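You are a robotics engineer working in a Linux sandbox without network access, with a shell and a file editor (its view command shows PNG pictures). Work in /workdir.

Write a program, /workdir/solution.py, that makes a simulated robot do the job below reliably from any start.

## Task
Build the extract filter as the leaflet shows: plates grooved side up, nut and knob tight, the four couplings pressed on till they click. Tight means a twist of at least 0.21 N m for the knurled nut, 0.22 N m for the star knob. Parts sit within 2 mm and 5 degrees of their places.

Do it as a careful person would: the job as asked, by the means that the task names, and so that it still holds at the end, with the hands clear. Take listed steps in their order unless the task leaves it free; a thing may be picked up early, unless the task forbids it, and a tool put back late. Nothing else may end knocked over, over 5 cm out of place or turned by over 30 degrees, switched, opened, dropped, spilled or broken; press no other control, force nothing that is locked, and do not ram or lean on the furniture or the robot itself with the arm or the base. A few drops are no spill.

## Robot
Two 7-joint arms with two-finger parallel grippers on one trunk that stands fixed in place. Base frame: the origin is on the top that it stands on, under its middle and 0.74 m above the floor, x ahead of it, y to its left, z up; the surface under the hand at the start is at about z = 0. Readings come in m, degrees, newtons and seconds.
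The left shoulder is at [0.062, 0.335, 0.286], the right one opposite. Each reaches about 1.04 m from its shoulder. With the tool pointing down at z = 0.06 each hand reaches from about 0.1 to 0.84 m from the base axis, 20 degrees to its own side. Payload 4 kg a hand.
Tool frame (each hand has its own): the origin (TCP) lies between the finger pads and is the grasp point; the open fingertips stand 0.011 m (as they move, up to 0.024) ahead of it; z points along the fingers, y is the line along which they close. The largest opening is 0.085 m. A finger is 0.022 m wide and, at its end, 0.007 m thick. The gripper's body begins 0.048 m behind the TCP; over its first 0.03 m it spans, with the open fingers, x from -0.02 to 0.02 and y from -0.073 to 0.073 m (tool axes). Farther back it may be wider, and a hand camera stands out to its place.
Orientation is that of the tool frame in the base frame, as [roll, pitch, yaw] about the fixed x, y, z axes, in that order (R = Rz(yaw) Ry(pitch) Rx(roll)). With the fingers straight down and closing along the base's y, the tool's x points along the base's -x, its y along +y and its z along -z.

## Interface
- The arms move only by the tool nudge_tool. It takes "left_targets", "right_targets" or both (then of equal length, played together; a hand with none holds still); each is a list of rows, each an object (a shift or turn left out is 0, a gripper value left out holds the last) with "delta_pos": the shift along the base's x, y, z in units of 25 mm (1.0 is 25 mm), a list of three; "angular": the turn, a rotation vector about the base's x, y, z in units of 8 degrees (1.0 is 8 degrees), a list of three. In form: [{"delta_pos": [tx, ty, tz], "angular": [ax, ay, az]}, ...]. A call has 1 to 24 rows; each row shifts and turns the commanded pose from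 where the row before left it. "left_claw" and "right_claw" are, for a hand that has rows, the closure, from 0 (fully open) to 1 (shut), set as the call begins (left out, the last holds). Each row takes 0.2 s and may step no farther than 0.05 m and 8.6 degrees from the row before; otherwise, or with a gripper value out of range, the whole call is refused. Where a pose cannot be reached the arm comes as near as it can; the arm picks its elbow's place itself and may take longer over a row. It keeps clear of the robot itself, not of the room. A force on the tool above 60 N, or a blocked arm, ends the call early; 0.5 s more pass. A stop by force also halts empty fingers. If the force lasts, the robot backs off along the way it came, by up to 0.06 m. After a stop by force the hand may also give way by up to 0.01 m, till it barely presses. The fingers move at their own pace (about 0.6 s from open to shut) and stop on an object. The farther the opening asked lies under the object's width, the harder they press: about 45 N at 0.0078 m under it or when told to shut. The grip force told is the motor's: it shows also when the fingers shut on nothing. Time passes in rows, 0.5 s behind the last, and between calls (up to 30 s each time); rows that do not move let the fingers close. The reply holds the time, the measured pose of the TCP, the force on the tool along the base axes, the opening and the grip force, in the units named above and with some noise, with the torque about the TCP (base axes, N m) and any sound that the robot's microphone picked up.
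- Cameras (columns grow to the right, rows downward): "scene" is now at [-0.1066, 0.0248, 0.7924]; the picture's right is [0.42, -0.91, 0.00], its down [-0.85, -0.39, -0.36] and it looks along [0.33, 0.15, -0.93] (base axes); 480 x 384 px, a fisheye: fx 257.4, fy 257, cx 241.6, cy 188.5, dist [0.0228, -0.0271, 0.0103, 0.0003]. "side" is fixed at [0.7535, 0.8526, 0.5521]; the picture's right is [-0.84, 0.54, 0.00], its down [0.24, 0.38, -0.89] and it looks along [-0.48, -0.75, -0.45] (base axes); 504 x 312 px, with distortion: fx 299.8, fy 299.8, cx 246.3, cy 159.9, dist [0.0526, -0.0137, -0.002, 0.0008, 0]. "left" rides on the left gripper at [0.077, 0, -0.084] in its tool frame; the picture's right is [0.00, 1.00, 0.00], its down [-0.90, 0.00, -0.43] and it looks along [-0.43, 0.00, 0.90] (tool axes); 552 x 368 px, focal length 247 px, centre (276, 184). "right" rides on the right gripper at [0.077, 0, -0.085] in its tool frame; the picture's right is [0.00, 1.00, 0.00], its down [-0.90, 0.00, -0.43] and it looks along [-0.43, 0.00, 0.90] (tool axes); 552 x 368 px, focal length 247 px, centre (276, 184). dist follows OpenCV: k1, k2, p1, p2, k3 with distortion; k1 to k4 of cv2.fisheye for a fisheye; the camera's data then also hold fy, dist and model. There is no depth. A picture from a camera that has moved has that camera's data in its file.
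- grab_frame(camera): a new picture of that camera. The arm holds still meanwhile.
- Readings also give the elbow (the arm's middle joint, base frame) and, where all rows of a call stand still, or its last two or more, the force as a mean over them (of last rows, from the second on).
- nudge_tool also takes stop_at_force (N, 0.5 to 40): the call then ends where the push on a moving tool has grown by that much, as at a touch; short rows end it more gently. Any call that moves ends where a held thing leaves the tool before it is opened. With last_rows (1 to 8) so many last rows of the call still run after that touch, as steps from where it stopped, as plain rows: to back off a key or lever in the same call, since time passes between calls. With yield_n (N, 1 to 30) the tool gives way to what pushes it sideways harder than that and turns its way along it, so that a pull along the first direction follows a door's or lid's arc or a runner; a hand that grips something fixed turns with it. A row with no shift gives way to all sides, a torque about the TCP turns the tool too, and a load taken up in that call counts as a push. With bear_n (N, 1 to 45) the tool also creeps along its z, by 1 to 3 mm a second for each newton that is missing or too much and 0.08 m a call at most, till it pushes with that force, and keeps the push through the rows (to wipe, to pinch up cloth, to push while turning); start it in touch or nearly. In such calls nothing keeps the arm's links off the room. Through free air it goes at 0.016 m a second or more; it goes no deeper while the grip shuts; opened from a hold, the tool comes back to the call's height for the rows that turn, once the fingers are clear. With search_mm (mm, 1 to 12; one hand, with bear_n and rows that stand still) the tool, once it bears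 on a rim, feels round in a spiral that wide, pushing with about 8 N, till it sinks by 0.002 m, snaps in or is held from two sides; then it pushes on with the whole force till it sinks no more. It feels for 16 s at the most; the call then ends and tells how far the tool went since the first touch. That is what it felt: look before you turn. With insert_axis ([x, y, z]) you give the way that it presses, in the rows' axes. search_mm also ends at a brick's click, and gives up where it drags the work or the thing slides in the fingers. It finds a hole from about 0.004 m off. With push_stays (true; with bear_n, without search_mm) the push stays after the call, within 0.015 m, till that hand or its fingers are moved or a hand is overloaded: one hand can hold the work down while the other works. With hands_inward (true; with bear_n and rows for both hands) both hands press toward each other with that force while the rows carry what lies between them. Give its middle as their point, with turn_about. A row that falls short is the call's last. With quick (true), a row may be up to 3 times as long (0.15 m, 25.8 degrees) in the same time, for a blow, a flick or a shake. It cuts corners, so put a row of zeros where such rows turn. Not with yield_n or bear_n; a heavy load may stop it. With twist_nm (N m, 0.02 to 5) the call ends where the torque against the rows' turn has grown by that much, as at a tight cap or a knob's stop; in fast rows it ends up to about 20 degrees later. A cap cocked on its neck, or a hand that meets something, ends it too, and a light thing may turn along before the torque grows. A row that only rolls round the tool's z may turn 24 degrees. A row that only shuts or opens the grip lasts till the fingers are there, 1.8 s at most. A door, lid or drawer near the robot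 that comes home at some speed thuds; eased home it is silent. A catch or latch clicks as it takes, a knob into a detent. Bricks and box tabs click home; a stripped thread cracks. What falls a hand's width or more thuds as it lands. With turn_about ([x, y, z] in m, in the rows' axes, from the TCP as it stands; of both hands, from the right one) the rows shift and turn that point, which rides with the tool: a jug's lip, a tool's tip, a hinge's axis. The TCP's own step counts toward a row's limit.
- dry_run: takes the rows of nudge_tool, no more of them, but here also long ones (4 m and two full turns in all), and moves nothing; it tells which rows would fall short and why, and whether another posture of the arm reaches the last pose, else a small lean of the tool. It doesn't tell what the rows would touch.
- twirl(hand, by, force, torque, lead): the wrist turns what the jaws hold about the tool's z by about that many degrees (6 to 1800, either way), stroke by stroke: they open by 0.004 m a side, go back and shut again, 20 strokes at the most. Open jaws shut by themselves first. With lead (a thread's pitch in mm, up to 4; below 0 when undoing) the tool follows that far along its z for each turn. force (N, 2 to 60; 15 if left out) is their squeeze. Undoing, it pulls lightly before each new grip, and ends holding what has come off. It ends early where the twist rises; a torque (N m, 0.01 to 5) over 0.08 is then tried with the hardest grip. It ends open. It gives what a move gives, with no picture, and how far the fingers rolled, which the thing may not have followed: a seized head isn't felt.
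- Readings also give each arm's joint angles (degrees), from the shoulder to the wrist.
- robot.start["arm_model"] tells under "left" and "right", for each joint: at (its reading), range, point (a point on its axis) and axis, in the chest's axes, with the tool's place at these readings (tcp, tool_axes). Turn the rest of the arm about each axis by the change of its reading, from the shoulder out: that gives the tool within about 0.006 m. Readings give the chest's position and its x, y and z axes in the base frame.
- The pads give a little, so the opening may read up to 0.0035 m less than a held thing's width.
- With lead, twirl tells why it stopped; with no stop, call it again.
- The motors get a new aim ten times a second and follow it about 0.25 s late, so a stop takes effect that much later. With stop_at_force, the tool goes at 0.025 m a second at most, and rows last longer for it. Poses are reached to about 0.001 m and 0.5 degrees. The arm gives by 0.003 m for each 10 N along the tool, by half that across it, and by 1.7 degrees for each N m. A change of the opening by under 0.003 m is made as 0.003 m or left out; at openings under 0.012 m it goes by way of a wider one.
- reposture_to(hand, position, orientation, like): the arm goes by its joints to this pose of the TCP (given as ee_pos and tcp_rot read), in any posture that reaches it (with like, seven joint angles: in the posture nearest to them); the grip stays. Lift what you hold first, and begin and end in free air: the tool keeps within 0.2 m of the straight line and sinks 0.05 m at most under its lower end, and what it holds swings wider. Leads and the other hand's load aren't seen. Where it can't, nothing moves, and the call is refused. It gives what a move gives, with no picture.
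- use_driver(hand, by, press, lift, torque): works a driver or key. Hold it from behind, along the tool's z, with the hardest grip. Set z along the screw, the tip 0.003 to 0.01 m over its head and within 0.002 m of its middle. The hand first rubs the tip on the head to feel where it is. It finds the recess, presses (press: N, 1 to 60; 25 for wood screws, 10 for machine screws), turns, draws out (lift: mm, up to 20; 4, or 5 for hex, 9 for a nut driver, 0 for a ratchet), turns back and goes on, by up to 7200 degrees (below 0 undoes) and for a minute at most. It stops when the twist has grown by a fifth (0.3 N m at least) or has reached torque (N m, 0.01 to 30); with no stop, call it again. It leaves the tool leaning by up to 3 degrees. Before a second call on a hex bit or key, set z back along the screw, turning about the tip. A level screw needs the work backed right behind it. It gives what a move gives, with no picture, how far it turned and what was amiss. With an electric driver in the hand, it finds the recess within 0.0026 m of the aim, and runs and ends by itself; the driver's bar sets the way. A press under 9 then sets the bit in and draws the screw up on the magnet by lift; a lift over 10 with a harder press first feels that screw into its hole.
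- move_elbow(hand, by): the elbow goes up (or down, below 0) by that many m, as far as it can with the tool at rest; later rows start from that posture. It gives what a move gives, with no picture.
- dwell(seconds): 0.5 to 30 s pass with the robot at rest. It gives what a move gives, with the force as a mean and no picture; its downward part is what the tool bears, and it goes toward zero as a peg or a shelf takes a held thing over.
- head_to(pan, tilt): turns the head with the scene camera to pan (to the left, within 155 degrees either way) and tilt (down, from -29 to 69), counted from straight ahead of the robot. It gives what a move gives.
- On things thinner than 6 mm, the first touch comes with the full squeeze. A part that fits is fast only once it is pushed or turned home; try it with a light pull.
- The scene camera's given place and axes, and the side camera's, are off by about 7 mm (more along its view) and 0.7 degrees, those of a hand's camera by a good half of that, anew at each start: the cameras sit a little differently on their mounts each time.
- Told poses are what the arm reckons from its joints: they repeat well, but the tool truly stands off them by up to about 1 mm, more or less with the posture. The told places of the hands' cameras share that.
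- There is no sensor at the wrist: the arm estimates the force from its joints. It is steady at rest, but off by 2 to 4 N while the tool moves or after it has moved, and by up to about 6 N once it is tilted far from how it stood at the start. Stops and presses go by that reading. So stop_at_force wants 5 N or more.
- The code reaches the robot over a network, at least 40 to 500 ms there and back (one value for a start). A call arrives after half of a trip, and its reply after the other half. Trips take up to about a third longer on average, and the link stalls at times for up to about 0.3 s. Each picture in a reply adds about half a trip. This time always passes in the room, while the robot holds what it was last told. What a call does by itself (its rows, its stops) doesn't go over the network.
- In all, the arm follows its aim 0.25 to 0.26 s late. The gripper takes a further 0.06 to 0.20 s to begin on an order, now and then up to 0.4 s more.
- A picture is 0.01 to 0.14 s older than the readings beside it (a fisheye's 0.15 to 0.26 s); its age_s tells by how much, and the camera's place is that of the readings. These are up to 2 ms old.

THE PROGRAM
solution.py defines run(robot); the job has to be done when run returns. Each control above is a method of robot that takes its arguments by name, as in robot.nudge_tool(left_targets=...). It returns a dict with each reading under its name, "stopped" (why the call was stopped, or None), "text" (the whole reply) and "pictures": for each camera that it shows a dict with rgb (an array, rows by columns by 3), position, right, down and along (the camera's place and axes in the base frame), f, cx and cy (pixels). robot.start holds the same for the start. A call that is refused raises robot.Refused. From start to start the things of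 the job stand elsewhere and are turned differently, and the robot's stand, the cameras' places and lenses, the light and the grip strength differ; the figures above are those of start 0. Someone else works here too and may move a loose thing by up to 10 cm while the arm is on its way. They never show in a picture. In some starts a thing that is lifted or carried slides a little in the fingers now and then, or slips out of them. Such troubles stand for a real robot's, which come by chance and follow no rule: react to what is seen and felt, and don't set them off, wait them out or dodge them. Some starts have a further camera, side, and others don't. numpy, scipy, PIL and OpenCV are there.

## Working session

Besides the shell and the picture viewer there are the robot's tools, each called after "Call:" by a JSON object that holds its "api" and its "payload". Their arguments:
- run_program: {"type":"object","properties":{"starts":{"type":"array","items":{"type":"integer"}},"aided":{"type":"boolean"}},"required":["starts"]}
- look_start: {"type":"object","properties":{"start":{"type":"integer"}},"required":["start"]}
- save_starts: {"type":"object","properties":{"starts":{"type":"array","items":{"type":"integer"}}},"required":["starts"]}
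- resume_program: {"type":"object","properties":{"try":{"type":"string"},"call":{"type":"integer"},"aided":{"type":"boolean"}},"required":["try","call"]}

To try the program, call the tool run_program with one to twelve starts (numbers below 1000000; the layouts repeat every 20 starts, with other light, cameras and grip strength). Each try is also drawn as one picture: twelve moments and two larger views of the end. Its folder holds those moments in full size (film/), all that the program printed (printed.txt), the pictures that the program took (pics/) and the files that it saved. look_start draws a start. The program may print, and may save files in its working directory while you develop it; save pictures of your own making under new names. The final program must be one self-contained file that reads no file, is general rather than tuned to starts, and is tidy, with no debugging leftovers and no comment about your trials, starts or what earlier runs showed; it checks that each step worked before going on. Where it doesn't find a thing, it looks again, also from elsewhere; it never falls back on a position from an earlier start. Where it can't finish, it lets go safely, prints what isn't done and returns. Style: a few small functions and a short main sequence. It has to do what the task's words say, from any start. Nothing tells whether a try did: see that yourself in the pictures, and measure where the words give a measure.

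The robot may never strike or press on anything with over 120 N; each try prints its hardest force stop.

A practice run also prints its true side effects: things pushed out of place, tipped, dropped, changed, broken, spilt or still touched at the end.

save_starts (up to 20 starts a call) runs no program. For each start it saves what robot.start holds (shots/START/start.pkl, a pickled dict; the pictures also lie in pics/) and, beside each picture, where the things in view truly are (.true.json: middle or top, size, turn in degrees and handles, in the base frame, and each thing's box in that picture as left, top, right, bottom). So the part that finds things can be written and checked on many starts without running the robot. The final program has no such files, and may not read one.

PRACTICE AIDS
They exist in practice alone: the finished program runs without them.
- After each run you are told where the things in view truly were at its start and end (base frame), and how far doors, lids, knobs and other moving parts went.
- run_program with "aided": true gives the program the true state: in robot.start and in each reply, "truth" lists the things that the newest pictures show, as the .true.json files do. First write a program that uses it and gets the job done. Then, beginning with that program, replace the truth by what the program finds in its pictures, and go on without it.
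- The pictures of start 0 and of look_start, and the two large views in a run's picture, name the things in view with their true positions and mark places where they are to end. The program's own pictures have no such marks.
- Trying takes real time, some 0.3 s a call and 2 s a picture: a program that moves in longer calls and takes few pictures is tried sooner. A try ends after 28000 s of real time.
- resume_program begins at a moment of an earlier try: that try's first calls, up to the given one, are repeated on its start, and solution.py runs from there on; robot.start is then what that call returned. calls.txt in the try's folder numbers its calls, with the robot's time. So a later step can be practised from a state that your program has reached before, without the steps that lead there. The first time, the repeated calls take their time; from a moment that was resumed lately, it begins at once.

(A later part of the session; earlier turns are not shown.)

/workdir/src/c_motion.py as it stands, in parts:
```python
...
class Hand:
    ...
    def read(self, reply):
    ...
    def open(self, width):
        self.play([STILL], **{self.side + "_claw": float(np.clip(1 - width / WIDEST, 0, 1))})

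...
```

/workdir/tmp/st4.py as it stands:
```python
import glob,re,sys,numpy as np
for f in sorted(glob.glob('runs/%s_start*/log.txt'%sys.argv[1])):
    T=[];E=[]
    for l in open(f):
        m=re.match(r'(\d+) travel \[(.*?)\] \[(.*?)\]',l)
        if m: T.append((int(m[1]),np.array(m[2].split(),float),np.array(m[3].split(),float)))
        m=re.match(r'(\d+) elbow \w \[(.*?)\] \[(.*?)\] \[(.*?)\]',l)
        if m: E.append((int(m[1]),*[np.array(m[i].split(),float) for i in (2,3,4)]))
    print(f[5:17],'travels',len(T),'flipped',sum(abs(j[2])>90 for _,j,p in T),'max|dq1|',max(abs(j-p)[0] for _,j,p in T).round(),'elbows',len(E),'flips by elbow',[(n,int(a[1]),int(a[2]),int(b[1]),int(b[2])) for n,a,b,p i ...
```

Call:
{"api": "run_program", "payload": {"starts": [31,32,33,35,36,38,39,135], "aided": true}}

```text
start 31: the program ran to its end; ended at 2753 s after 1272 calls; force stops 0; side effects: none; picture: runs/039_start31/film.png
truly, at the start (base frame, m): outlet plate middle [0.2, -0.473, 0.005], turned 57.0 degrees; filter pad middle [0.288, 0.411, 0.019], turned -102.0 degrees; inlet plate middle [0.374, -0.006, 0.005], turned -100.0 degrees; filter pad middle [0.269, 0.325, 0.019], turned -102.0 degrees; outlet plate middle [0.515, -0.263, 0.005], turned 56.0 degrees; filter pad middle [0.25, 0.239, 0.019], turned -102.0 degrees; inlet plate middle [0.386, -0.41, 0.005], turned 170.0 degrees; filter pad middle [0.356, 0.352, 0.019], turned -102.0 degrees; outlet plate middle [0.158, -0.341, 0.005], turned 64.0 degrees; filter pad middle [0.338, 0.266, 0.019], turned -102.0 degrees; pressure disc middle [0.298, -0.203, 0.005], turned 143.0 degrees; filter bell middle [0.159, -0.015, 0.068], turned -66.0 degrees; sealing washer middle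 [0.323, -0.306, 0.004], turned 119.0 degrees; knurled nut middle [0.397, -0.234, 0.007], turned 98.0 degrees; star knob middle [0.111, -0.239, 0.013], turned 43.0 degrees; inlet tail middle [0.56, 0.427, 0.011], turned -12.0 degrees
truly, at the end (base frame, m): outlet plate middle [0.2, -0.473, 0.005], turned 57.0 degrees; filter pad middle [0.288, 0.411, 0.019], turned -102.0 degrees; inlet plate middle [0.291, 0.01, 0.055], turned -46.0 degrees; filter pad middle [0.322, -0.076, 0.032], turned -91.0 degrees; outlet plate middle [0.29, 0.009, 0.041], turned -114.0 degrees; filter pad middle [0.249, -0.103, 0.03], turned -89.0 degrees; inlet plate middle [0.322, 0.107, 0.033], turned 47.0 degrees; filter pad middle [0.356, 0.352, 0.019], turned -102.0 degrees; outlet plate middle [0.158, -0.341, 0.005], turned 64.0 degrees; filter pad middle [0.29, 0.01, 0.048], turned -70.0 degrees; pressure disc middle [0.298, -0.203, 0.005], turned 143.0 degrees; filter bell middle [0.159, -0.015, 0.068], turned -66.0 degrees; sealing washer middle [0.323, -0.306, 0.004], turned 119.0 degrees; knurled nut middle [0.397, -0.234, 0.007], turned 98.0 degrees; star knob middle [0.111, -0.239, 0.013], turned 43.0 degrees; pressure gauge middle [0.356, 0.503, 0.021], turned 11.0 degrees
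1272 Not fitted: green plate, filter pad, orange plate, filter pad, green plate, filter pad, pressure disc, knurled nut, bell, sealing washer, star knob, gauge, drain cap, red tail, blue tail

start 32: the program ran to its end; ended at 1573 s after 728 calls; force stops 0; side effects: none; picture: runs/039_start32/film.png
truly, at the start (base frame, m): outlet plate middle [0.438, -0.584, 0.005], turned -130.0 degrees; filter pad middle [0.197, 0.312, 0.019], turned -94.0 degrees; inlet plate middle [0.176, -0.375, 0.005], turned -89.0 degrees; filter pad middle [0.191, 0.224, 0.019], turned -94.0 degrees; outlet plate middle [0.023, -0.195, 0.005], turned -52.0 degrees; filter pad middle [0.186, 0.136, 0.019], turned -94.0 degrees; inlet plate middle [0.403, -0.136, 0.005], turned 154.0 degrees; filter pad middle [0.274, 0.263, 0.019], turned -94.0 degrees; outlet plate middle [0.328, -0.497, 0.005], turned -96.0 degrees; filter pad middle [0.268, 0.175, 0.019], turned -94.0 degrees; pressure disc middle [0.326, -0.274, 0.005], turned 12.0 degrees; filter bell middle [0.411, -0.4, 0.068], turned -15.0 degrees; sealing washer middle [0.507, -0.347, 0.004], turned 15.0 degrees; knurled nut middle [0.133, -0.492, 0.007], turned -162.0 degrees; star knob middle [0.538, -0.541, 0.013], turned 38.0 degrees; inlet tail middle [0.412, -0.043, 0.011], turned -101.0 degrees
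truly, at the end (base frame, m): outlet plate middle [0.29, -0.09, 0.041], turned -75.0 degrees; filter pad middle [0.197, 0.311, 0.019], turned -94.0 degrees; inlet plate middle [0.176, -0.375, 0.005], turned -89.0 degrees; filter pad middle [0.29, -0.09, 0.058], turned 34.0 degrees; outlet plate middle [0.023, -0.195, 0.005], turned -52.0 degrees; filter pad middle [0.306, 0.019, 0.04], turned 35.0 degrees; inlet plate middle [0.29, -0.09, 0.051], turned 153.0 degrees; filter pad middle [0.274, 0.262, 0.019], turned -94.0 degrees; outlet plate middle [0.328, -0.497, 0.005], turned -96.0 degrees; filter pad middle [0.322, -0.03, 0.033], turned 39.0 degrees; pressure disc middle [0.326, -0.274, 0.005], turned 12.0 degrees; filter bell middle [0.411, -0.4, 0.068], turned -15.0 degrees; sealing washer middle [0.507, -0.347, 0.004], turned 15.0 degrees; knurled nut middle [0.133, -0.492, 0.007], turned -162.0 degrees; star knob middle [0.538, -0.541, 0.013], turned 38.0 degrees; inlet tail middle [0.412, -0.043, 0.011], turned -101.0 degrees
728 Not fitted: green plate, filter pad, orange plate, filter pad, green plate, filter pad, pressure disc, knurled nut, bell, sealing washer, star knob, gauge, drain cap, red tail, blue tail

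start 33: the program ran to its end; ended at 2289 s after 972 calls; force stops 0; side effects: none; picture: runs/039_start33/film.png
truly, at the start (base frame, m): outlet plate middle [0.094, 0.076, 0.005], turned -36.0 degrees; filter pad middle [0.202, 0.604, 0.019], turned -88.0 degrees; inlet plate middle [0.263, -0.286, 0.005], turned 142.0 degrees; filter pad middle [0.205, 0.517, 0.019], turned -88.0 degrees; outlet plate middle [0.131, -0.051, 0.005], turned -27.0 degrees; filter pad middle [0.208, 0.429, 0.019], turned -88.0 degrees; inlet plate middle [0.232, -0.062, 0.005], turned 13.0 degrees; filter pad middle [0.284, 0.563, 0.019], turned -88.0 degrees; outlet plate middle [0.354, -0.161, 0.005], turned -47.0 degrees; filter pad middle [0.287, 0.475, 0.019], turned -88.0 degrees; pressure disc middle [0.183, -0.149, 0.005], turned 2.0 degrees; filter bell middle [0.351, -0.036, 0.068], turned -124.0 degrees; sealing washer middle [0.388, 0.057, 0.004], turned -65.0 degrees; knurled nut middle [0.54, -0.126, 0.007], turned 12.0 degrees; star knob middle [0.472, -0.231, 0.013], turned 81.0 degrees; inlet tail middle [0.272, 0.345, 0.011], turned -83.0 degrees
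truly, at the end (base frame, m): outlet plate middle [0.24, 0.159, 0.041], turned -67.0 degrees; filter pad middle [0.452, -0.123, 0.006], turned 14.0 degrees; inlet plate middle [0.241, 0.16, 0.055], turned 162.0 degrees; filter pad middle [0.205, 0.516, 0.019], turned -88.0 degrees; outlet plate middle [0.131, -0.051, 0.005], turned -27.0 degrees; filter pad middle [0.458, -0.13, 0.002], turned 7.0 degrees; inlet plate middle [0.316, 0.019, 0.005], turned -50.0 degrees; filter pad middle [0.24, 0.16, 0.062], turned -177.0 degrees; outlet plate middle [0.354, -0.161, 0.005], turned -47.0 degrees; filter pad middle [0.241, 0.16, 0.048], turned -37.0 degrees; pressure disc middle [0.183, -0.149, 0.005], turned 2.0 degrees; filter bell middle [0.351, -0.036, 0.068], turned -124.0 degrees; sealing washer middle [0.388, 0.057, 0.004], turned -65.0 degrees; knurled nut middle [0.54, -0.126, 0.007], turned 12.0 degrees; star knob middle [0.472, -0.231, 0.013], turned 81.0 degrees; inlet tail middle [0.272, 0.345, 0.011], turned -83.0 degrees
972 Not fitted: green plate, filter pad, orange plate, filter pad, green plate, filter pad, pressure disc, knurled nut, bell, sealing washer, star knob, gauge, drain cap, red tail, blue tail

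start 35: the program ran to its end; ended at 2007 s after 846 calls; force stops 0; side effects: df plate3 on the floor; picture: runs/039_start35/film.png
truly, at the start (base frame, m): outlet plate middle [0.222, -0.502, 0.005], turned -160.0 degrees; filter pad middle [0.33, 0.325, 0.019], turned -106.0 degrees; inlet plate middle [0.276, -0.322, 0.005], turned -170.0 degrees; filter pad middle [0.306, 0.24, 0.019], turned -106.0 degrees; outlet plate middle [0.57, -0.399, 0.005], turned 56.0 degrees; filter pad middle [0.281, 0.156, 0.019], turned -106.0 degrees; inlet plate middle [0.47, -0.531, 0.005], turned 76.0 degrees; filter pad middle [0.395, 0.26, 0.019], turned -106.0 degrees; outlet plate middle [0.131, -0.192, 0.005], turned 8.0 degrees; filter pad middle [0.37, 0.176, 0.019], turned -106.0 degrees; pressure disc middle [0.41, -0.423, 0.005], turned -63.0 degrees; filter bell middle [0.39, -0.291, 0.068], turned -115.0 degrees; sealing washer middle [0.192, -0.299, 0.004], turned -41.0 degrees; knurled nut middle [0.274, -0.406, 0.007], turned 108.0 degrees; star knob middle [0.255, -0.591, 0.013], turned -172.0 degrees; inlet tail middle [0.356, -0.097, 0.011], turned -64.0 degrees
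truly, at the end (base frame, m): outlet plate middle [0.222, -0.502, 0.005], turned -160.0 degrees; filter pad middle [0.33, 0.325, 0.019], turned -106.0 degrees; inlet plate middle [0.29, -0.09, 0.055], turned 159.0 degrees; filter pad middle [0.306, 0.24, 0.019], turned -106.0 degrees; outlet plate middle [0.57, -0.399, 0.005], turned 56.0 degrees; filter pad middle [0.29, -0.09, 0.048], turned 25.0 degrees; inlet plate middle [2.413, 1.74, -0.711], turned -97.0 degrees; filter pad middle [0.272, -0.185, 0.039], turned -2.0 degrees; outlet plate middle [0.289, -0.09, 0.041], turned 30.0 degrees; filter pad middle [0.4, 0.041, 0.002], turned -136.0 degrees; pressure disc middle [0.41, -0.423, 0.005], turned -63.0 degrees; filter bell middle [0.39, -0.291, 0.068], turned -115.0 degrees; sealing washer middle [0.192, -0.299, 0.004], turned -41.0 degrees; knurled nut middle [0.274, -0.406, 0.007], turned 108.0 degrees; star knob middle [0.255, -0.591, 0.013], turned -172.0 degrees; inlet tail middle [0.356, -0.097, 0.011], turned -64.0 degrees
846 Not fitted: green plate, filter pad, orange plate, filter pad, green plate, filter pad, pressure disc, knurled nut, bell, sealing washer, star knob, gauge, drain cap, red tail, blue tail

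start 36: the program ran to its end; ended at 3241 s after 1464 calls; force stops 0; side effects: none; picture: runs/039_start36/film.png
truly, at the start (base frame, m): outlet plate middle [0.112, 0.127, 0.005], turned 3.0 degrees; filter pad middle [0.222, 0.544, 0.019], turned -103.0 degrees; inlet plate middle [0.263, -0.213, 0.005], turned -23.0 degrees; filter pad middle [0.203, 0.458, 0.019], turned -103.0 degrees; outlet plate middle [0.611, -0.2, 0.005], turned -82.0 degrees; filter pad middle [0.184, 0.372, 0.019], turned -103.0 degrees; inlet plate middle [0.42, -0.395, 0.005], turned 143.0 degrees; filter pad middle [0.291, 0.483, 0.019], turned -103.0 degrees; outlet plate middle [0.503, -0.169, 0.005], turned 84.0 degrees; filter pad middle [0.271, 0.398, 0.019], turned -103.0 degrees; pressure disc middle [0.405, -0.277, 0.005], turned 178.0 degrees; filter bell middle [0.406, 0.082, 0.068], turned -12.0 degrees; sealing washer middle [0.256, -0.375, 0.004], turned 90.0 degrees; knurled nut middle [0.212, -0.066, 0.007], turned -72.0 degrees; star knob middle [0.37, -0.162, 0.013], turned 36.0 degrees; inlet tail middle [0.218, 0.179, 0.011], turned -14.0 degrees
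truly, at the end (base frame, m): outlet plate middle [0.112, 0.127, 0.005], turned 3.0 degrees; filter pad middle [0.245, -0.189, 0.002], turned -33.0 degrees; inlet plate middle [0.311, 0.167, 0.042], turned 8.0 degrees; filter pad middle [0.203, 0.458, 0.019], turned -103.0 degrees; outlet plate middle [0.611, -0.2, 0.005], turned -82.0 degrees; filter pad middle [0.184, 0.372, 0.019], turned -103.0 degrees; inlet plate middle [0.289, 0.11, 0.055], turned -36.0 degrees; filter pad middle [0.29, 0.11, 0.048], turned 56.0 degrees; filter pad middle [0.36, 0.02, 0.016], turned 171.0 degrees; pressure disc middle [0.405, -0.277, 0.005], turned 178.0 degrees; filter bell middle [0.406, 0.082, 0.068], turned -12.0 degrees; sealing washer middle [0.256, -0.375, 0.004], turned 90.0 degrees; knurled nut middle [0.212, -0.066, 0.007], turned -72.0 degrees; star knob middle [0.37, -0.162, 0.013], turned 36.0 degrees; inlet tail middle [0.218, 0.179, 0.011], turned -14.0 degrees; pressure gauge middle [0.394, 0.274, 0.021], turned -168.0 degrees
1464 Not fitted: green plate, filter pad, orange plate, filter pad, green plate, filter pad, pressure disc, knurled nut, bell, sealing washer, star knob, gauge, drain cap, red tail, blue tail

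start 38: the program ran to its end; ended at 3301 s after 1380 calls; force stops 0; side effects: none; picture: runs/039_start38/film.png
truly, at the start (base frame, m): outlet plate middle [0.219, -0.318, 0.005], turned 148.0 degrees; inlet plate middle [0.154, 0.057, 0.005], turned 68.0 degrees; filter pad middle [0.182, 0.405, 0.019], turned -94.0 degrees; outlet plate middle [0.028, -0.222, 0.005], turned -125.0 degrees; filter pad middle [0.175, 0.317, 0.019], turned -94.0 degrees; inlet plate middle [0.251, -0.152, 0.005], turned -179.0 degrees; filter pad middle [0.265, 0.443, 0.019], turned -94.0 degrees; outlet plate middle [0.117, -0.141, 0.005], turned 81.0 degrees; filter pad middle [0.258, 0.355, 0.019], turned -94.0 degrees; pressure disc middle [0.412, -0.264, 0.005], turned 172.0 degrees; filter bell middle [0.349, -0.033, 0.068], turned -9.0 degrees; sealing washer middle [0.473, -0.218, 0.004], turned -5.0 degrees; knurled nut middle [0.098, -0.441, 0.007], turned 154.0 degrees; star knob middle [0.324, -0.281, 0.013], turned -142.0 degrees; inlet tail middle [0.371, 0.448, 0.011], turned 39.0 degrees; pressure gauge middle [0.487, 0.415, 0.021], turned 149.0 degrees
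truly, at the end (base frame, m): outlet plate middle [0.219, -0.318, 0.005], turned 148.0 degrees; filter pad middle [0.206, 0.16, 0.03], turned -179.0 degrees; inlet plate middle [0.154, 0.057, 0.005], turned 68.0 degrees; filter pad middle [0.24, 0.06, 0.062], turned -34.0 degrees; outlet plate middle [0.028, -0.222, 0.005], turned -125.0 degrees; filter pad middle [0.271, -0.04, 0.03], turned -164.0 degrees; inlet plate middle [0.24, 0.061, 0.055], turned -86.0 degrees; filter pad middle [0.24, 0.06, 0.048], turned -47.0 degrees; outlet plate middle [0.24, 0.06, 0.041], turned 122.0 degrees; filter pad middle [0.36, 0.241, 0.002], turned -156.0 degrees; pressure disc middle [0.412, -0.264, 0.005], turned 172.0 degrees; filter bell middle [0.398, -0.36, 0.068], turned -131.0 degrees; sealing washer middle [0.473, -0.218, 0.004], turned -5.0 degrees; knurled nut middle [0.098, -0.441, 0.007], turned 154.0 degrees; star knob middle [0.324, -0.281, 0.013], turned -142.0 degrees; inlet tail middle [0.371, 0.448, 0.011], turned 39.0 degrees
1380 Not fitted: green plate, filter pad, orange plate, filter pad, green plate, filter pad, pressure disc, knurled nut, bell, sealing washer, star knob, gauge, drain cap, red tail, blue tail

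start 39: the program ran to its end; ended at 3021 s after 1321 calls; force stops 0; side effects: none; picture: runs/039_start39/film.png
truly, at the start (base frame, m): outlet plate middle [0.189, -0.199, 0.005], turned 171.0 degrees; filter pad middle [0.234, 0.376, 0.019], turned -89.0 degrees; inlet plate middle [0.4, -0.125, 0.005], turned 108.0 degrees; filter pad middle [0.235, 0.288, 0.019], turned -89.0 degrees; outlet plate middle [0.308, -0.397, 0.005], turned -141.0 degrees; filter pad middle [0.236, 0.2, 0.019], turned -89.0 degrees; inlet plate middle [0.443, -0.399, 0.005], turned 51.0 degrees; filter pad middle [0.314, 0.333, 0.019], turned -89.0 degrees; outlet plate middle [0.136, -0.072, 0.005], turned 92.0 degrees; filter pad middle [0.315, 0.245, 0.019], turned -89.0 degrees; pressure disc middle [0.539, -0.362, 0.005], turned -22.0 degrees; filter bell middle [0.351, -0.241, 0.068], turned -166.0 degrees; sealing washer middle [0.388, -0.324, 0.004], turned 29.0 degrees; knurled nut middle [0.421, -0.005, 0.007], turned 161.0 degrees; star knob middle [0.126, -0.418, 0.013], turned -139.0 degrees; inlet tail middle [0.065, 0.141, 0.011], turned -32.0 degrees
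truly, at the end (base frame, m): outlet plate middle [0.189, -0.199, 0.005], turned 171.0 degrees; filter pad middle [0.233, 0.375, 0.019], turned -89.0 degrees; inlet plate middle [0.205, -0.081, 0.01], turned -11.0 degrees; filter pad middle [0.214, -0.304, 0.002], turned 137.0 degrees; outlet plate middle [0.308, -0.397, 0.005], turned -141.0 degrees; filter pad middle [0.206, 0.081, 0.005], turned -175.0 degrees; inlet plate middle [0.29, 0.01, 0.055], turned -59.0 degrees; filter pad middle [0.29, 0.01, 0.062], turned -50.0 degrees; outlet plate middle [0.29, 0.01, 0.041], turned 133.0 degrees; filter pad middle [0.29, 0.01, 0.048], turned -62.0 degrees; pressure disc middle [0.539, -0.362, 0.005], turned -22.0 degrees; filter bell middle [0.351, -0.241, 0.068], turned -166.0 degrees; sealing washer middle [0.388, -0.324, 0.004], turned 29.0 degrees; knurled nut middle [0.421, -0.005, 0.007], turned 161.0 degrees; star knob middle [0.126, -0.418, 0.013], turned -139.0 degrees; inlet tail middle [0.065, 0.141, 0.011], turned -32.0 degrees
1321 Not fitted: green plate, filter pad, orange plate, filter pad, green plate, filter pad, pressure disc, knurled nut, bell, sealing washer, star knob, gauge, drain cap, red tail, blue tail

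start 135: the program ran to its end; ended at 3331 s after 1370 calls; force stops 1, the hardest at 60 N; side effects: none; picture: runs/039_start135/film.png
truly, at the start (base frame, m): outlet plate middle [0.222, -0.502, 0.005], turned -160.0 degrees; filter pad middle [0.33, 0.325, 0.019], turned -106.0 degrees; inlet plate middle [0.276, -0.322, 0.005], turned -170.0 degrees; filter pad middle [0.306, 0.24, 0.019], turned -106.0 degrees; outlet plate middle [0.57, -0.399, 0.005], turned 56.0 degrees; filter pad middle [0.281, 0.156, 0.019], turned -106.0 degrees; inlet plate middle [0.47, -0.531, 0.005], turned 76.0 degrees; filter pad middle [0.395, 0.26, 0.019], turned -106.0 degrees; outlet plate middle [0.131, -0.192, 0.005], turned 8.0 degrees; filter pad middle [0.37, 0.176, 0.019], turned -106.0 degrees; pressure disc middle [0.41, -0.423, 0.005], turned -63.0 degrees; filter bell middle [0.39, -0.291, 0.068], turned -115.0 degrees; sealing washer middle [0.192, -0.299, 0.004], turned -41.0 degrees; knurled nut middle [0.274, -0.406, 0.007], turned 108.0 degrees; star knob middle [0.255, -0.591, 0.013], turned -172.0 degrees; inlet tail middle [0.356, -0.097, 0.011], turned -64.0 degrees
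truly, at the end (base frame, m): outlet plate middle [0.222, -0.502, 0.005], turned -160.0 degrees; filter pad middle [0.33, 0.325, 0.019], turned -106.0 degrees; inlet plate middle [0.276, -0.322, 0.005], turned -170.0 degrees; filter pad middle [0.306, 0.24, 0.019], turned -106.0 degrees; outlet plate middle [0.57, -0.399, 0.005], turned 56.0 degrees; filter pad middle [0.29, -0.09, 0.048], turned 35.0 degrees; inlet plate middle [0.312, 0.008, 0.044], turned -161.0 degrees; filter pad middle [0.302, -0.152, 0.041], turned -8.0 degrees; outlet plate middle [0.29, -0.09, 0.041], turned 29.0 degrees; filter pad middle [0.319, 0.017, 0.032], turned -103.0 degrees; pressure disc middle [0.41, -0.423, 0.005], turned -63.0 degrees; filter bell middle [0.39, -0.291, 0.068], turned -115.0 degrees; sealing washer middle [0.192, -0.299, 0.004], turned -41.0 degrees; knurled nut middle [0.274, -0.406, 0.007], turned 108.0 degrees; star knob middle [0.255, -0.591, 0.013], turned -172.0 degrees; inlet tail middle [0.356, -0.097, 0.011], turned -64.0 degrees
1370 Not fitted: green plate, filter pad, orange plate, filter pad, green plate, filter pad, pressure disc, knurled nut, bell, sealing washer, star knob, gauge, drain cap, red tail, blue tail
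```

```bash
cd /workdir && for s in 31 32 33 35; do echo == $s; cut -c1-230 runs/039_start$s/drops.txt | sed 's/np.float64//g' | grep -v AGAIN | head -60; done
```

```text
== 31
88 STEP green plate ok calls 28
104 DROP filter pad [ 0.294 -0.107  0.092] u -0.115
159   LOOK 132 stray filter pad [0.252 0.112 0.002] tilt 0 match 0.31 []
183   LOOK 159 stray filter pad [ 0.488 -0.029  0.029] tilt 84 match 0.51 []
228   LOOK 205 stray filter pad [ 0.487 -0.006  0.029] tilt 87 match 0.49 []
277   LOOK 257 stray filter pad [ 0.487 -0.03   0.029] tilt 86 match 0.53 []
326   LOOK 303 stray filter pad [ 0.487 -0.025  0.029] tilt 86 match 0.49 []
375   LOOK 355 stray filter pad [0.269 0.325 0.023] tilt 4 match 0.55 []
375   SEARCH missing [] [('filter pad', (0.0, -0.11, 0.042), 25)]
397 STEP filter pad ok calls 309
419 DROP orange plate [0.317 0.108 0.078] u 0.099
467   LOOK 440 orange plate [0.347 0.105 0.029] tilt 84 match 0.57 [('inlet plate', (0.329, 0.106, 0.033), 0)]
531   LOOK 505 orange plate [0.345 0.105 0.029] tilt 92 match 0.50 [('inlet plate', (0.325, 0.105, 0.033), 0)]
594   LOOK 564 orange plate [0.345 0.104 0.029] tilt 89 match 0.46 [('inlet plate', (0.324, 0.105, 0.033), 0)]
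653   LOOK 628 orange plate [0.345 0.105 0.029] tilt 89 match 0.46 [('inlet plate', (0.324, 0.104, 0.033), 0)]
717   LOOK 692 orange plate [0.344 0.107 0.029] tilt 89 match 0.45 [('inlet plate', (0.323, 0.106, 0.033), 0)]
717   SEARCH missing ['orange plate'] [('filter pad', (0.0, -0.11, 0.042), 25)]
725   BRUSH 0.1 8
729   BRUSH -0.1 4
753   SEARCH missing ['orange plate'] []
790 STEP orange plate ok calls 393
805 DROP filter pad [ 0.313 -0.064  0.092] u -0.073
858   LOOK 831 stray filter pad [0.251 0.053 0.03 ] tilt 88 match 0.51 []
973   LOOK 941 orange plate [0.344 0.109 0.03 ] tilt 88 match 0.40 [('inlet plate', (0.322, 0.107, 0.033), 0)]
997   LOOK 973 stray filter pad [ 0.346 -0.071  0.029] tilt 83 match 0.57 [('filter pad', (0.323, -0.061, 0.031), 7)]
1059   LOOK 1037 stray filter pad [ 0.348 -0.071  0.029] tilt 81 match 0.57 [('filter pad', (0.323, -0.061, 0.031), 7)]
1121   LOOK 1094 stray filter pad [0.252 0.108 0.002] tilt 0 match 0.29 []
1145   LOOK 1121 stray filter pad [ 0.347 -0.069  0.029] tilt 79 match 0.52 [('filter pad', (0.324, -0.06, 0.031), 7)]
1214   LOOK 1189 stray filter pad [ 0.487 -0.002  0.029] tilt 86 match 0.52 []
1258   LOOK 1236 stray filter pad [ 0.347 -0.077  0.029] tilt 80 match 0.59 [('filter pad', (0.323, -0.069, 0.031), 7)]
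1265 STEP filter pad FAILED calls 475
== 32
85 STEP green plate ok calls 26
106 DROP filter pad [0.304 0.018 0.082] u 0.111
155   LOOK 137 stray filter pad [ 0.249 -0.196  0.002] tilt 0 match 0.26 []
178   LOOK 155 stray filter pad [ 0.487 -0.098  0.029] tilt 85 match 0.51 []
221   LOOK 199 stray filter pad [ 0.339 -0.202  0.028] tilt 72 match 0.26 []
244   LOOK 221 stray filter pad [ 0.486 -0.097  0.03 ] tilt 86 match 0.49 []
295   LOOK 273 stray filter pad [ 0.487 -0.102  0.029] tilt 85 match 0.52 []
342   LOOK 321 stray filter pad [ 0.486 -0.002  0.029] tilt 86 match 0.49 []
393   LOOK 371 stray filter pad [ 0.487 -0.123  0.029] tilt 85 match 0.51 []
423   LOOK 414 stray filter pad [0.098 0.372 0.031] tilt 85 match 0.18 []
449   LOOK 423 stray filter pad [ 0.486 -0.     0.03 ] tilt 86 match 0.46 []
501   LOOK 481 stray filter pad [ 0.487 -0.13   0.029] tilt 86 match 0.51 []
501 STEP filter pad FAILED calls 416
513 DROP orange plate [ 0.298 -0.213  0.1  ] u -0.121
555   LOOK 535 orange plate [ 0.398 -0.221  0.006] tilt 177 match 1.00 []
592   LOOK 569 orange plate [0.418 0.341 0.008] tilt 2 match 1.01 [('inlet plate', (0.419, 0.34, 0.005), 0)]
592   SEARCH missing [] [('filter pad', (0.011, 0.112, 0.04), 21)]
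612 STEP orange plate ok calls 111
634 DROP filter pad [ 0.314 -0.03   0.071] u 0.063
688   LOOK 666 stray filter pad [0.197 0.312 0.023] tilt 3 match 0.57 []
688   SEARCH missing [] [('filter pad', (0.012, 0.112, 0.04), 21), ('filter pad', (0.028, 0.063, 0.033), 8)]
716 STEP filter pad ok calls 104
== 33
85 STEP green plate ok calls 26
97 DROP filter pad [0.249 0.048 0.091] u -0.113
143   LOOK 126 stray filter pad [0.193 0.267 0.027] tilt 66 match 0.28 []
164   LOOK 143 stray filter pad [0.227 0.02  0.03 ] tilt 79 match 0.35 []
187   LOOK 164 stray filter pad [0.437 0.03  0.029] tilt 79 match 0.43 []
187   SEARCH missing ['filter pad'] [('filter pad', (0.011, -0.112, 0.041), 23)]
196   BRUSH 0.1 9
201   BRUSH -0.1 5
242   LOOK 221 stray filter pad [0.193 0.264 0.026] tilt 61 match 0.25 []
260   LOOK 242 stray filter pad [0.442 0.357 0.03 ] tilt 87 match 0.44 []
285   LOOK 260 stray filter pad [0.195 0.056 0.026] tilt 57 match 0.28 []
285   SEARCH missing ['filter pad'] [('filter pad', (-0.017, -0.126, 0.042), 26)]
305 STEP filter pad ok calls 220
326 DROP orange plate [0.259 0.027 0.081] u -0.134
379   LOOK 355 orange plate [0.316 0.019 0.006] tilt 1 match 0.82 [('inlet plate', (0.316, 0.019, 0.005), 0)]
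396   LOOK 379 stray filter pad [0.188 0.038 0.03 ] tilt 72 match 0.51 [('filter pad', (0.207, 0.034, 0.031), 7)]
446   LOOK 428 stray filter pad [0.205 0.517 0.023] tilt 3 match 0.55 []
446   SEARCH missing [] [('filter pad', (-0.034, -0.12, 0.032), 7)]
484 STEP orange plate ok calls 179
502 DROP filter pad [0.217 0.034 0.092] u -0.128
550   LOOK 534 stray filter pad [0.192 0.266 0.028] tilt 65 match 0.28 []
573   LOOK 550 stray filter pad [0.189 0.037 0.029] tilt 75 match 0.53 [('filter pad', (0.212, 0.033, 0.04), 15), ('filter pad', (0.207, 0.041, 0.031), 7)]
632   LOOK 611 stray filter pad [ 0.454 -0.126  0.012] tilt 2 match 0.83 [('filter pad', (0.452, -0.123, 0.006), 0), ('filter pad', (0.458, -0.13, 0.002), 0)]
632   SEARCH missing [] []
690   LOOK 668 stray filter pad [ 0.454 -0.126  0.013] tilt 2 match 0.85 [('filter pad', (0.452, -0.123, 0.006), 0), ('filter pad', (0.458, -0.13, 0.002), 0)]
690   SEARCH missing [] []
743   LOOK 721 stray filter pad [ 0.454 -0.126  0.012] tilt 2 match 0.84 [('filter pad', (0.452, -0.123, 0.006), 0), ('filter pad', (0.458, -0.13, 0.002), 0)]
743   SEARCH missing [] []
802   LOOK 780 stray filter pad [ 0.453 -0.125  0.013] tilt 1 match 0.85 [('filter pad', (0.452, -0.123, 0.006), 0), ('filter pad', (0.458, -0.13, 0.002), 0)]
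802   SEARCH missing [] []
859   LOOK 837 stray filter pad [ 0.453 -0.125  0.012] tilt 2 match 0.84 [('filter pad', (0.452, -0.123, 0.006), 0), ('filter pad', (0.458, -0.13, 0.002), 0)]
859   SEARCH missing [] []
936   LOOK 914 stray filter pad [ 0.453 -0.126  0.013] tilt 2 match 0.85 [('filter pad', (0.452, -0.123, 0.006), 0), ('filter pad', (0.458, -0.13, 0.002), 0)]
936   SEARCH missing [] []
962 STEP filter pad ok calls 478
== 35
84 STEP green plate ok calls 19
96 DROP filter pad [ 0.292 -0.223  0.094] u -0.131
148   LOOK 126 stray filter pad [ 0.33  -0.051  0.029] tilt 88 match 0.53 []
205   LOOK 181 stray filter pad [ 0.294 -0.257  0.018] tilt 34 match 0.78 [('filter pad', (0.293, -0.256, 0.017), 33)]
242   LOOK 222 stray filter pad [0.399 0.041 0.002] tilt 0 match 1.00 [('filter pad', (0.4, 0.041, 0.002), 0)]
242   SEARCH missing [] [('filter pad', (0.01, -0.164, 0.017), 33)]
268 STEP filter pad ok calls 184
283 DROP orange plate [0.287 0.017 0.09 ] u 0.109
315   SEARCH missing ['orange plate'] [('inlet plate', (2.13, 1.832, -0.711), 90)]
323   BRUSH 0.1 8
328   BRUSH -0.1 5
345   SEARCH missing ['orange plate'] [('inlet plate', (2.13, 1.832, -0.711), 90)]
384 STEP orange plate ok calls 116
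406 DROP filter pad [ 0.272 -0.186  0.094] u -0.094
457   LOOK 435 stray filter pad [0.305 0.05  0.029] tilt 80 match 0.54 []
515   LOOK 492 stray filter pad [ 0.486 -0.071  0.029] tilt 87 match 0.46 []
566   LOOK 544 stray filter pad [0.338 0.022 0.028] tilt 72 match 0.37 []
591   LOOK 566 stray filter pad [0.486 0.    0.029] tilt 87 match 0.47 []
633   LOOK 612 stray filter pad [0.161 0.575 0.002] tilt 0 match 0.27 []
659   LOOK 633 stray filter pad [ 0.486 -0.075  0.029] tilt 87 match 0.47 []
718   LOOK 691 stray filter pad [0.486 0.006 0.029] tilt 86 match 0.47 []
763   LOOK 740 stray filter pad [0.487 0.001 0.029] tilt 85 match 0.44 []
785   LOOK 763 stray filter pad [ 0.487 -0.136  0.029] tilt 85 match 0.52 []
839   LOOK 813 stray filter pad [0.486 0.007 0.029] tilt 86 match 0.45 []
839 STEP filter pad FAILED calls 455
```

```bash
cd /workdir && for s in 31 32 33 35 36 38 39 135; do echo == $s; grep -E "STEP|DROP" runs/039_start$s/drops.txt | cut -c1-100; grep -E '!!!|BLOCKED|REFUSED' runs/039_start$s/log.txt | cut -d' ' -f2- | sort | uniq -c | cut -c1-170; done
```

```text
== 31
88 STEP green plate ok calls 28
104 DROP filter pad [ 0.294 -0.107  0.092] u -0.115
397 STEP filter pad ok calls 309
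419 DROP orange plate [0.317 0.108 0.078] u 0.099
790 STEP orange plate ok calls 393
805 DROP filter pad [ 0.313 -0.064  0.092] u -0.073
1265 STEP filter pad FAILED calls 475
      1 !!! Not fitted: green plate, filter pad, orange plate, filter pad, green plate, filter pad, pressure disc, knurled nut, bell, sealing washer, star knob, gauge, dr
      3 !!! Setback: test drop
      5 !!! Setback: the fallen stray filter pad is out of reach
      2 !!! Setback: the fingers got no hold on the orange plate
      4 !!! Setback: the fingers got no hold on the stray filter pad
      1 !!! Setback: the hand did not get down to the stray filter pad
      1 !!! Setback: the left hand did not reach its place
      2 !!! Setback: the orange plate is not in the fingers
== 32
85 STEP green plate ok calls 26
106 DROP filter pad [0.304 0.018 0.082] u 0.111
501 STEP filter pad FAILED calls 416
513 DROP orange plate [ 0.298 -0.213  0.1  ] u -0.121
612 STEP orange plate ok calls 111
634 DROP filter pad [ 0.314 -0.03   0.071] u 0.063
716 STEP filter pad ok calls 104
      1 !!! Not fitted: green plate, filter pad, orange plate, filter pad, green plate, filter pad, pressure disc, knurled nut, bell, sealing washer, star knob, gauge, dr
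      3 !!! Setback: test drop
      7 !!! Setback: the fallen stray filter pad is out of reach
== 33
85 STEP green plate ok calls 26
97 DROP filter pad [0.249 0.048 0.091] u -0.113
305 STEP filter pad ok calls 220
326 DROP orange plate [0.259 0.027 0.081] u -0.134
484 STEP orange plate ok calls 179
502 DROP filter pad [0.217 0.034 0.092] u -0.128
962 STEP filter pad ok calls 478
      1 !!! Not fitted: green plate, filter pad, orange plate, filter pad, green plate, filter pad, pressure disc, knurled nut, bell, sealing washer, star knob, gauge, dr
      3 !!! Setback: test drop
      5 !!! Setback: the fingers got no hold on the filter pad
      1 !!! Setback: the fingers got no hold on the stray filter pad
      1 !!! Setback: the stray filter pad is not in the fingers
== 35
84 STEP green plate ok calls 19
96 DROP filter pad [ 0.292 -0.223  0.094] u -0.131
268 STEP filter pad ok calls 184
283 DROP orange plate [0.287 0.017 0.09 ] u 0.109
384 STEP orange plate ok calls 116
406 DROP filter pad [ 0.272 -0.186  0.094] u -0.094
839 STEP filter pad FAILED calls 455
      1 !!! Not fitted: green plate, filter pad, orange plate, filter pad, green plate, filter pad, pressure disc, knurled nut, bell, sealing washer, star knob, gauge, dr
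      3 !!! Setback: test drop
      6 !!! Setback: the fallen stray filter pad is out of reach
      2 !!! Setback: the hand did not get down to the stray filter pad
== 36
74 STEP green plate ok calls 20
95 DROP filter pad [ 0.298 -0.014  0.081] u -0.118
377 STEP filter pad ok calls 303
392 DROP orange plate [0.312 0.168 0.095] u 0.064
849 STEP orange plate ok calls 472
861 DROP filter pad [0.299 0.02  0.096] u -0.084
1457 STEP filter pad FAILED calls 608
      1 !!! Not fitted: green plate, filter pad, orange plate, filter pad, green plate, filter pad, pressure disc, knurled nut, bell, sealing washer, star knob, gauge, dr
      3 !!! Setback: test drop
     10 !!! Setback: the fallen stray filter pad is out of reach
      1 !!! Setback: the right hand did not reach its place
== 38
78 STEP green plate ok calls 19
92 DROP filter pad [0.221 0.159 0.075] u 0.101
425 STEP filter pad ok calls 347
444 DROP orange plate [ 0.246 -0.01   0.073] u -0.068
841 STEP orange plate ok calls 416
853 DROP filter pad [ 0.249 -0.032  0.078] u -0.090
1373 STEP filter pad ok calls 532
      1 !!! Not fitted: green plate, filter pad, orange plate, filter pad, green plate, filter pad, pressure disc, knurled nut, bell, sealing washer, star knob, gauge, dr
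      3 !!! Setback: test drop
      2 !!! Setback: the fingers got no hold on the stray filter pad
      1 !!! Setback: the hand did not get down to the bell
      1 !!! Setback: the left hand did not reach its place
      1 !!! Setback: the right hand did not reach its place
      1 !!! Setback: the stray filter pad is not in the fingers
== 39
78 STEP green plate ok calls 19
91 DROP filter pad [0.299 0.091 0.079] u 0.083
538 STEP filter pad ok calls 460
559 DROP orange plate [ 0.276 -0.074  0.099] u -0.082
1175 STEP orange plate ok calls 637
1185 DROP filter pad [0.305 0.135 0.099] u 0.126
1314 STEP filter pad ok calls 139
      1 !!! Not fitted: green plate, filter pad, orange plate, filter pad, green plate, filter pad, pressure disc, knurled nut, bell, sealing washer, star knob, gauge, dr
      3 !!! Setback: test drop
      2 !!! Setback: the fallen stray filter pad is out of reach
      1 !!! Setback: the fingers got no hold on the orange plate
      4 !!! Setback: the fingers got no hold on the stray filter pad
      1 !!! Setback: the stray filter pad is not in the fingers
== 135
84 STEP green plate ok calls 19
95 DROP filter pad [ 0.304 -0.009  0.075] u 0.081
489 STEP filter pad ok calls 405
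503 DROP orange plate [0.295 0.    0.08 ] u 0.091
930 STEP orange plate FAILED calls 441
952 DROP filter pad [ 0.299 -0.153  0.08 ] u -0.063
1363 STEP filter pad FAILED calls 433
      1 !!! Not fitted: green plate, filter pad, orange plate, filter pad, green plate, filter pad, pressure disc, knurled nut, bell, sealing washer, star knob, gauge, dr
      3 !!! Setback: test drop
      2 !!! Setback: the fallen stray filter pad is out of reach
      7 !!! Setback: the fingers got no hold on the stray filter pad
      7 !!! Setback: the hand did not get down to the stray filter pad
      3 !!! Setback: the stray filter pad is not in the fingers
```

```bash
cd /workdir && python3 - <<'E'
import glob,re,collections
R=collections.defaultdict(list)
for f in glob.glob('runs/03[3479]_start*/drops.txt'):
    for l in open(f):
        m=re.match(r"\d+\s+LOOK \d+ (.*?) \[(.*?)\] tilt (\d+) match (\S+) (.*)",l)
        if not m: continue
        name,pos,tilt,match,near=m.groups(); tilt=int(tilt); match=float(match)
        if match<.45: continue
        key=name.split()[-1]
        tr=[t for t in eval(near.replace('np.float64','')) if key in t[0]]
        good=bool(tr) and (tr[0][2] is None or min(abs(tr[0][2]-tilt),abs(180-tr[0][2]-tilt))<25)
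        cls='disc' if key in('pad','plate','disc') else key
        R[(cls,'up' if tilt<9 else 'flip' if tilt>170 else 'tumbled',good)].append(match)
for k in sorted(R): print(k,len(R[k]),sorted(R[k])[:14],'..',max(R[k]))
E
for s in 31 32 33 35 36 38 39 135; do python3 - <<E
import re
L=open('runs/039_start$s/log.txt').read().split('\n')
print($s, sum('reposture' in l for l in L), sum('BLOCKED' in l for l in L), sum('REFUSED' in l for l in L))
E
done; timeout 100 python3 tmp/st4.py 039 | tail -20; grep -n "60 N\|force on the tool\|above 60" runs/039_start135/log.txt | cut -c1-250 | head
```

```text
('bell', 'flip', False) 1 [0.6] .. 0.6
('bell', 'tumbled', False) 44 [0.46, 0.47, 0.47, 0.49, 0.49, 0.5, 0.5, 0.51, 0.51, 0.51, 0.51, 0.51, 0.51, 0.51] .. 0.91
('bell', 'tumbled', True) 49 [0.51, 0.62, 0.62, 0.62, 0.62, 0.67, 0.69, 0.7, 0.7, 0.7, 0.7, 0.7, 0.7, 0.71] .. 0.91
('bell', 'up', True) 28 [0.84, 0.84, 0.84, 0.88, 0.88, 0.88, 0.89, 0.91, 0.92, 0.94, 0.94, 0.96, 0.97, 0.99] .. 1.02
('cap', 'flip', False) 10 [0.65, 0.66, 0.67, 0.86, 0.93, 0.95, 0.97, 0.98, 0.98, 0.99] .. 0.99
('cap', 'flip', True) 1 [0.96] .. 0.96
('cap', 'tumbled', False) 47 [0.51, 0.55, 0.55, 0.7, 0.7, 0.7, 0.7, 0.7, 0.7, 0.7, 0.71, 0.72, 0.72, 0.73] .. 0.92
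('cap', 'tumbled', True) 2 [0.9, 0.91] .. 0.91
('cap', 'up', False) 21 [0.76, 0.8, 0.88, 0.9, 0.9, 0.91, 0.92, 0.92, 0.93, 0.93, 0.93, 0.94, 0.94, 0.95] .. 0.98
('cap', 'up', True) 2 [0.95, 0.96] .. 0.96
('disc', 'flip', False) 1 [1.0] .. 1.0
('disc', 'flip', True) 4 [0.9, 0.98, 1.0, 1.0] .. 1.0
('disc', 'tumbled', False) 89 [0.45, 0.45, 0.45, 0.46, 0.46, 0.46, 0.46, 0.46, 0.46, 0.47, 0.47, 0.47, 0.47, 0.47] .. 0.68
('disc', 'tumbled', True) 20 [0.78, 0.81, 0.82, 0.92, 0.92, 0.93, 0.93, 0.93, 0.93, 0.93, 0.93, 0.93, 0.94, 0.94] .. 0.97
('disc', 'up', False) 10 [0.55, 0.55, 0.57, 0.96, 0.96, 0.97, 0.98, 0.99, 0.99, 0.99] .. 0.99
('disc', 'up', True) 113 [0.56, 0.82, 0.82, 0.82, 0.83, 0.83, 0.84, 0.84, 0.85, 0.85, 0.85, 0.86, 0.9, 0.91] .. 1.02
('gauge', 'flip', False) 13 [0.64, 0.67, 0.8, 0.82, 0.82, 0.82, 0.82, 0.82, 0.83, 0.83, 0.84, 0.87, 0.93] .. 0.93
('gauge', 'flip', True) 4 [0.75, 0.84, 0.87, 0.91] .. 0.91
('gauge', 'tumbled', False) 24 [0.48, 0.54, 0.57, 0.71, 0.72, 0.72, 0.77, 0.77, 0.78, 0.79, 0.79, 0.8, 0.8, 0.81] .. 0.84
('gauge', 'tumbled', True) 21 [0.59, 0.61, 0.62, 0.62, 0.62, 0.63, 0.63, 0.71, 0.73, 0.76, 0.76, 0.76, 0.76, 0.77] .. 0.81
('gauge', 'up', False) 16 [0.78, 0.93, 0.96, 0.96, 0.96, 0.96, 0.97, 0.97, 0.98, 0.98, 0.98, 0.99, 0.99, 0.99] .. 1.0
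('gauge', 'up', True) 11 [0.94, 0.95, 0.96, 0.97, 0.98, 0.98, 0.98, 0.99, 0.99, 0.99, 0.99] .. 0.99
('knob', 'flip', False) 2 [0.83, 0.91] .. 0.91
('knob', 'flip', True) 12 [0.91, 0.91, 0.91, 0.91, 0.91, 0.92, 0.92, 0.93, 0.93, 0.93, 0.93, 0.94] .. 0.94
('knob', 'tumbled', False) 3 [0.83, 0.85, 0.86] .. 0.86
('knob', 'tumbled', True) 35 [0.79, 0.8, 0.81, 0.82, 0.82, 0.83, 0.85, 0.85, 0.85, 0.85, 0.86, 0.86, 0.86, 0.86] .. 0.89
('knob', 'up', False) 6 [0.69, 0.81, 0.81, 0.82, 0.82, 0.83] .. 0.83
('knob', 'up', True) 23 [0.8, 0.81, 0.81, 0.82, 0.82, 0.82, 0.82, 0.82, 0.82, 0.82, 0.82, 0.82, 0.82, 0.82] .. 0.83
('nut', 'tumbled', False) 6 [0.56, 0.57, 0.65, 0.69, 0.7, 0.71] .. 0.71
('nut', 'tumbled', True) 19 [0.73, 0.76, 0.77, 0.77, 0.78, 0.79, 0.79, 0.8, 0.82, 0.82, 0.83, 0.83, 0.83, 0.84] .. 0.9
('nut', 'up', False) 7 [0.54, 0.88, 0.89, 0.91, 0.92, 0.92, 0.94] .. 0.94
('nut', 'up', True) 26 [0.89, 0.89, 0.9, 0.9, 0.9, 0.9, 0.91, 0.91, 0.91, 0.91, 0.91, 0.91, 0.91, 0.92] .. 0.94
('washer', 'tumbled', True) 1 [0.93] .. 0.93
('washer', 'up', False) 3 [0.97, 0.97, 0.97] .. 0.97
('washer', 'up', True) 14 [0.95, 0.96, 0.96, 0.97, 0.97, 0.97, 0.97, 0.97, 0.97, 0.98, 0.98, 0.98, 0.99, 0.99] .. 0.99
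31 7 0 0
32 2 0 0
33 5 0 0
35 2 0 0
36 4 0 0
38 11 0 0
39 6 0 0
135 5 0 0
039_start135 travels 404 flipped 0 max|dq1| 68.0 elbows 37 flips by elbow [(41, -35, 73, -7, 104), (216, -47, 63, -5, 102), (572, -40, 67, -3, 93), (1013, -42, 67, -6, 104)] by rows []
039_start31/ travels 361 flipped 0 max|dq1| 58.0 elbows 34 flips by elbow [(682, -42, 76, -13, 152), (944, -36, 85, -13, 160), (1162, -46, 64, -8, 103)] by rows [293, 567, 821, 918]
039_start32/ travels 205 flipped 0 max|dq1| 63.0 elbows 16 flips by elbow [] by rows [310]
039_start33/ travels 267 flipped 1 max|dq1| 149.0 elbows 23 flips by elbow [(224, -42, 77, -14, 143), (826, -34, 87, -13, 161), (872, -29, 80, -9, 110)] by rows [868, 870]
039_start35/ travels 238 flipped 0 max|dq1| 54.0 elbows 21 flips by elbow [(482, -36, 86, -13, 154)] by rows []
039_start36/ travels 431 flipped 0 max|dq1| 77.0 elbows 30 flips by elbow [(630, -36, 80, -10, 142), (1392, -34, 89, -13, 158)] by rows []
039_start38/ travels 371 flipped 0 max|dq1| 67.0 elbows 35 flips by elbow [(208, -37, 84, -13, 154), (753, -41, -79, -11, -123), (1121, -32, -86, -11, -123)] by rows [305, 736, 1062]
039_start39/ travels 372 flipped 0 max|dq1| 112.0 elbows 34 flips by elbow [] by rows [591, 992]
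224:150 play r 346.4 [ 0.3464 -0.0059  0.0461] yaw -9 tilt -14 F [-1.9, -0.8, 1.1] op 0.0704 0.3  stopped in row 1 (right hand): the force on the tool changed  1 ['stop_at_force']
225:151 play r 347.7 [ 0.3466 -0.0057  0.0461] yaw -9 tilt -15 F [-1.0, -0.7, 1.4] op 0.0704 0.8  stopped in row 1 (right hand): the force on the tool changed  1 ['stop_at_force']
227:153 play r 351.7 [ 0.338  -0.0055  0.0466] yaw -9 tilt -14 F [-1.7, -0.9, 0.2] op 0.0704 0.8  stopped in row 1 (right hand): the force on the tool changed  1 ['stop_at_force']
228:154 play r 353.0 [ 0.3382 -0.005   0.0463] yaw -9 tilt -14 F [-0.9, -0.2, 0.6] op 0.0704 0.8  stopped in row 1 (right hand): the force on the tool changed  1 ['stop_at_force']
363:275 play l 647.3 [ 0.3448 -0.0031  0.0459] yaw -193 tilt 15 F [0.3, 0.5, 0.4] op 0.0704 0.4  stopped in row 1 (left hand): the force on the tool changed   1 ['stop_at_force']
364:276 play l 648.6 [ 0.3448 -0.0035  0.0455] yaw -194 tilt 15 F [-0.8, -0.1, 2.1] op 0.0704 0.3  stopped in row 1 (left hand): the force on the tool changed   1 ['stop_at_force']
427:331 play l 792.3 [ 0.3329 -0.0014  0.0455] yaw -193 tilt -14 F [1.3, 1.1, 1.8] op 0.0704 0.0  stopped in row 1 (left hand): the force on the tool changed   1 ['stop_at_force']
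428:332 play l 793.6 [ 0.3335 -0.0018  0.0458] yaw -193 tilt -14 F [1.4, 0.1, 3.0] op 0.0704 0.7  stopped in row 1 (left hand): the force on the tool changed   1 ['stop_at_force']
524:417 play l 1013.3 [ 0.345  -0.0036  0.0457] yaw -13 tilt -14 F [0.1, -0.3, 1.9] op 0.0704 0.2  stopped in row 1 (left hand): the force on the tool changed   1 ['stop_at_force']
525:418 play l 1014.6 [ 0.3453 -0.0033  0.0456] yaw -14 tilt -14 F [-0.5, 0.4, 0.6] op 0.0704 0.0  stopped in row 1 (left hand): the force on the tool changed   1 ['stop_at_force']
```

```bash
cd /workdir && grep -n "stopped in" runs/039_start135/log.txt | grep -v "force on the tool changed" | cut -c1-260 | head; grep -i "60\b.*N\|hardest" runs/039_start135/printed.txt | head -3; awk '{for(i=1;i<=NF;i++) if($i=="F"){gsub(/[\[\],]/,"",$(i+3)); if($(i+3)+0>25) print}}' runs/039_start135/log.txt | cut -c1-220 | head -5; head -3 runs/039_start135/calls.txt | cut -c1-200
```

```text
1408:1188 play r 2894.4 [0.3453 0.0121 0.0484] yaw 1 tilt 29 F [-2.3, -0.8, 0.3] op 0.0492 1.0  stopped in row 1 (right hand): the force on the tool passed   1 ['right_claw']
1 3.6 s nudge_tool
2 7.2 s nudge_tool
3 10.8 s nudge_tool
```

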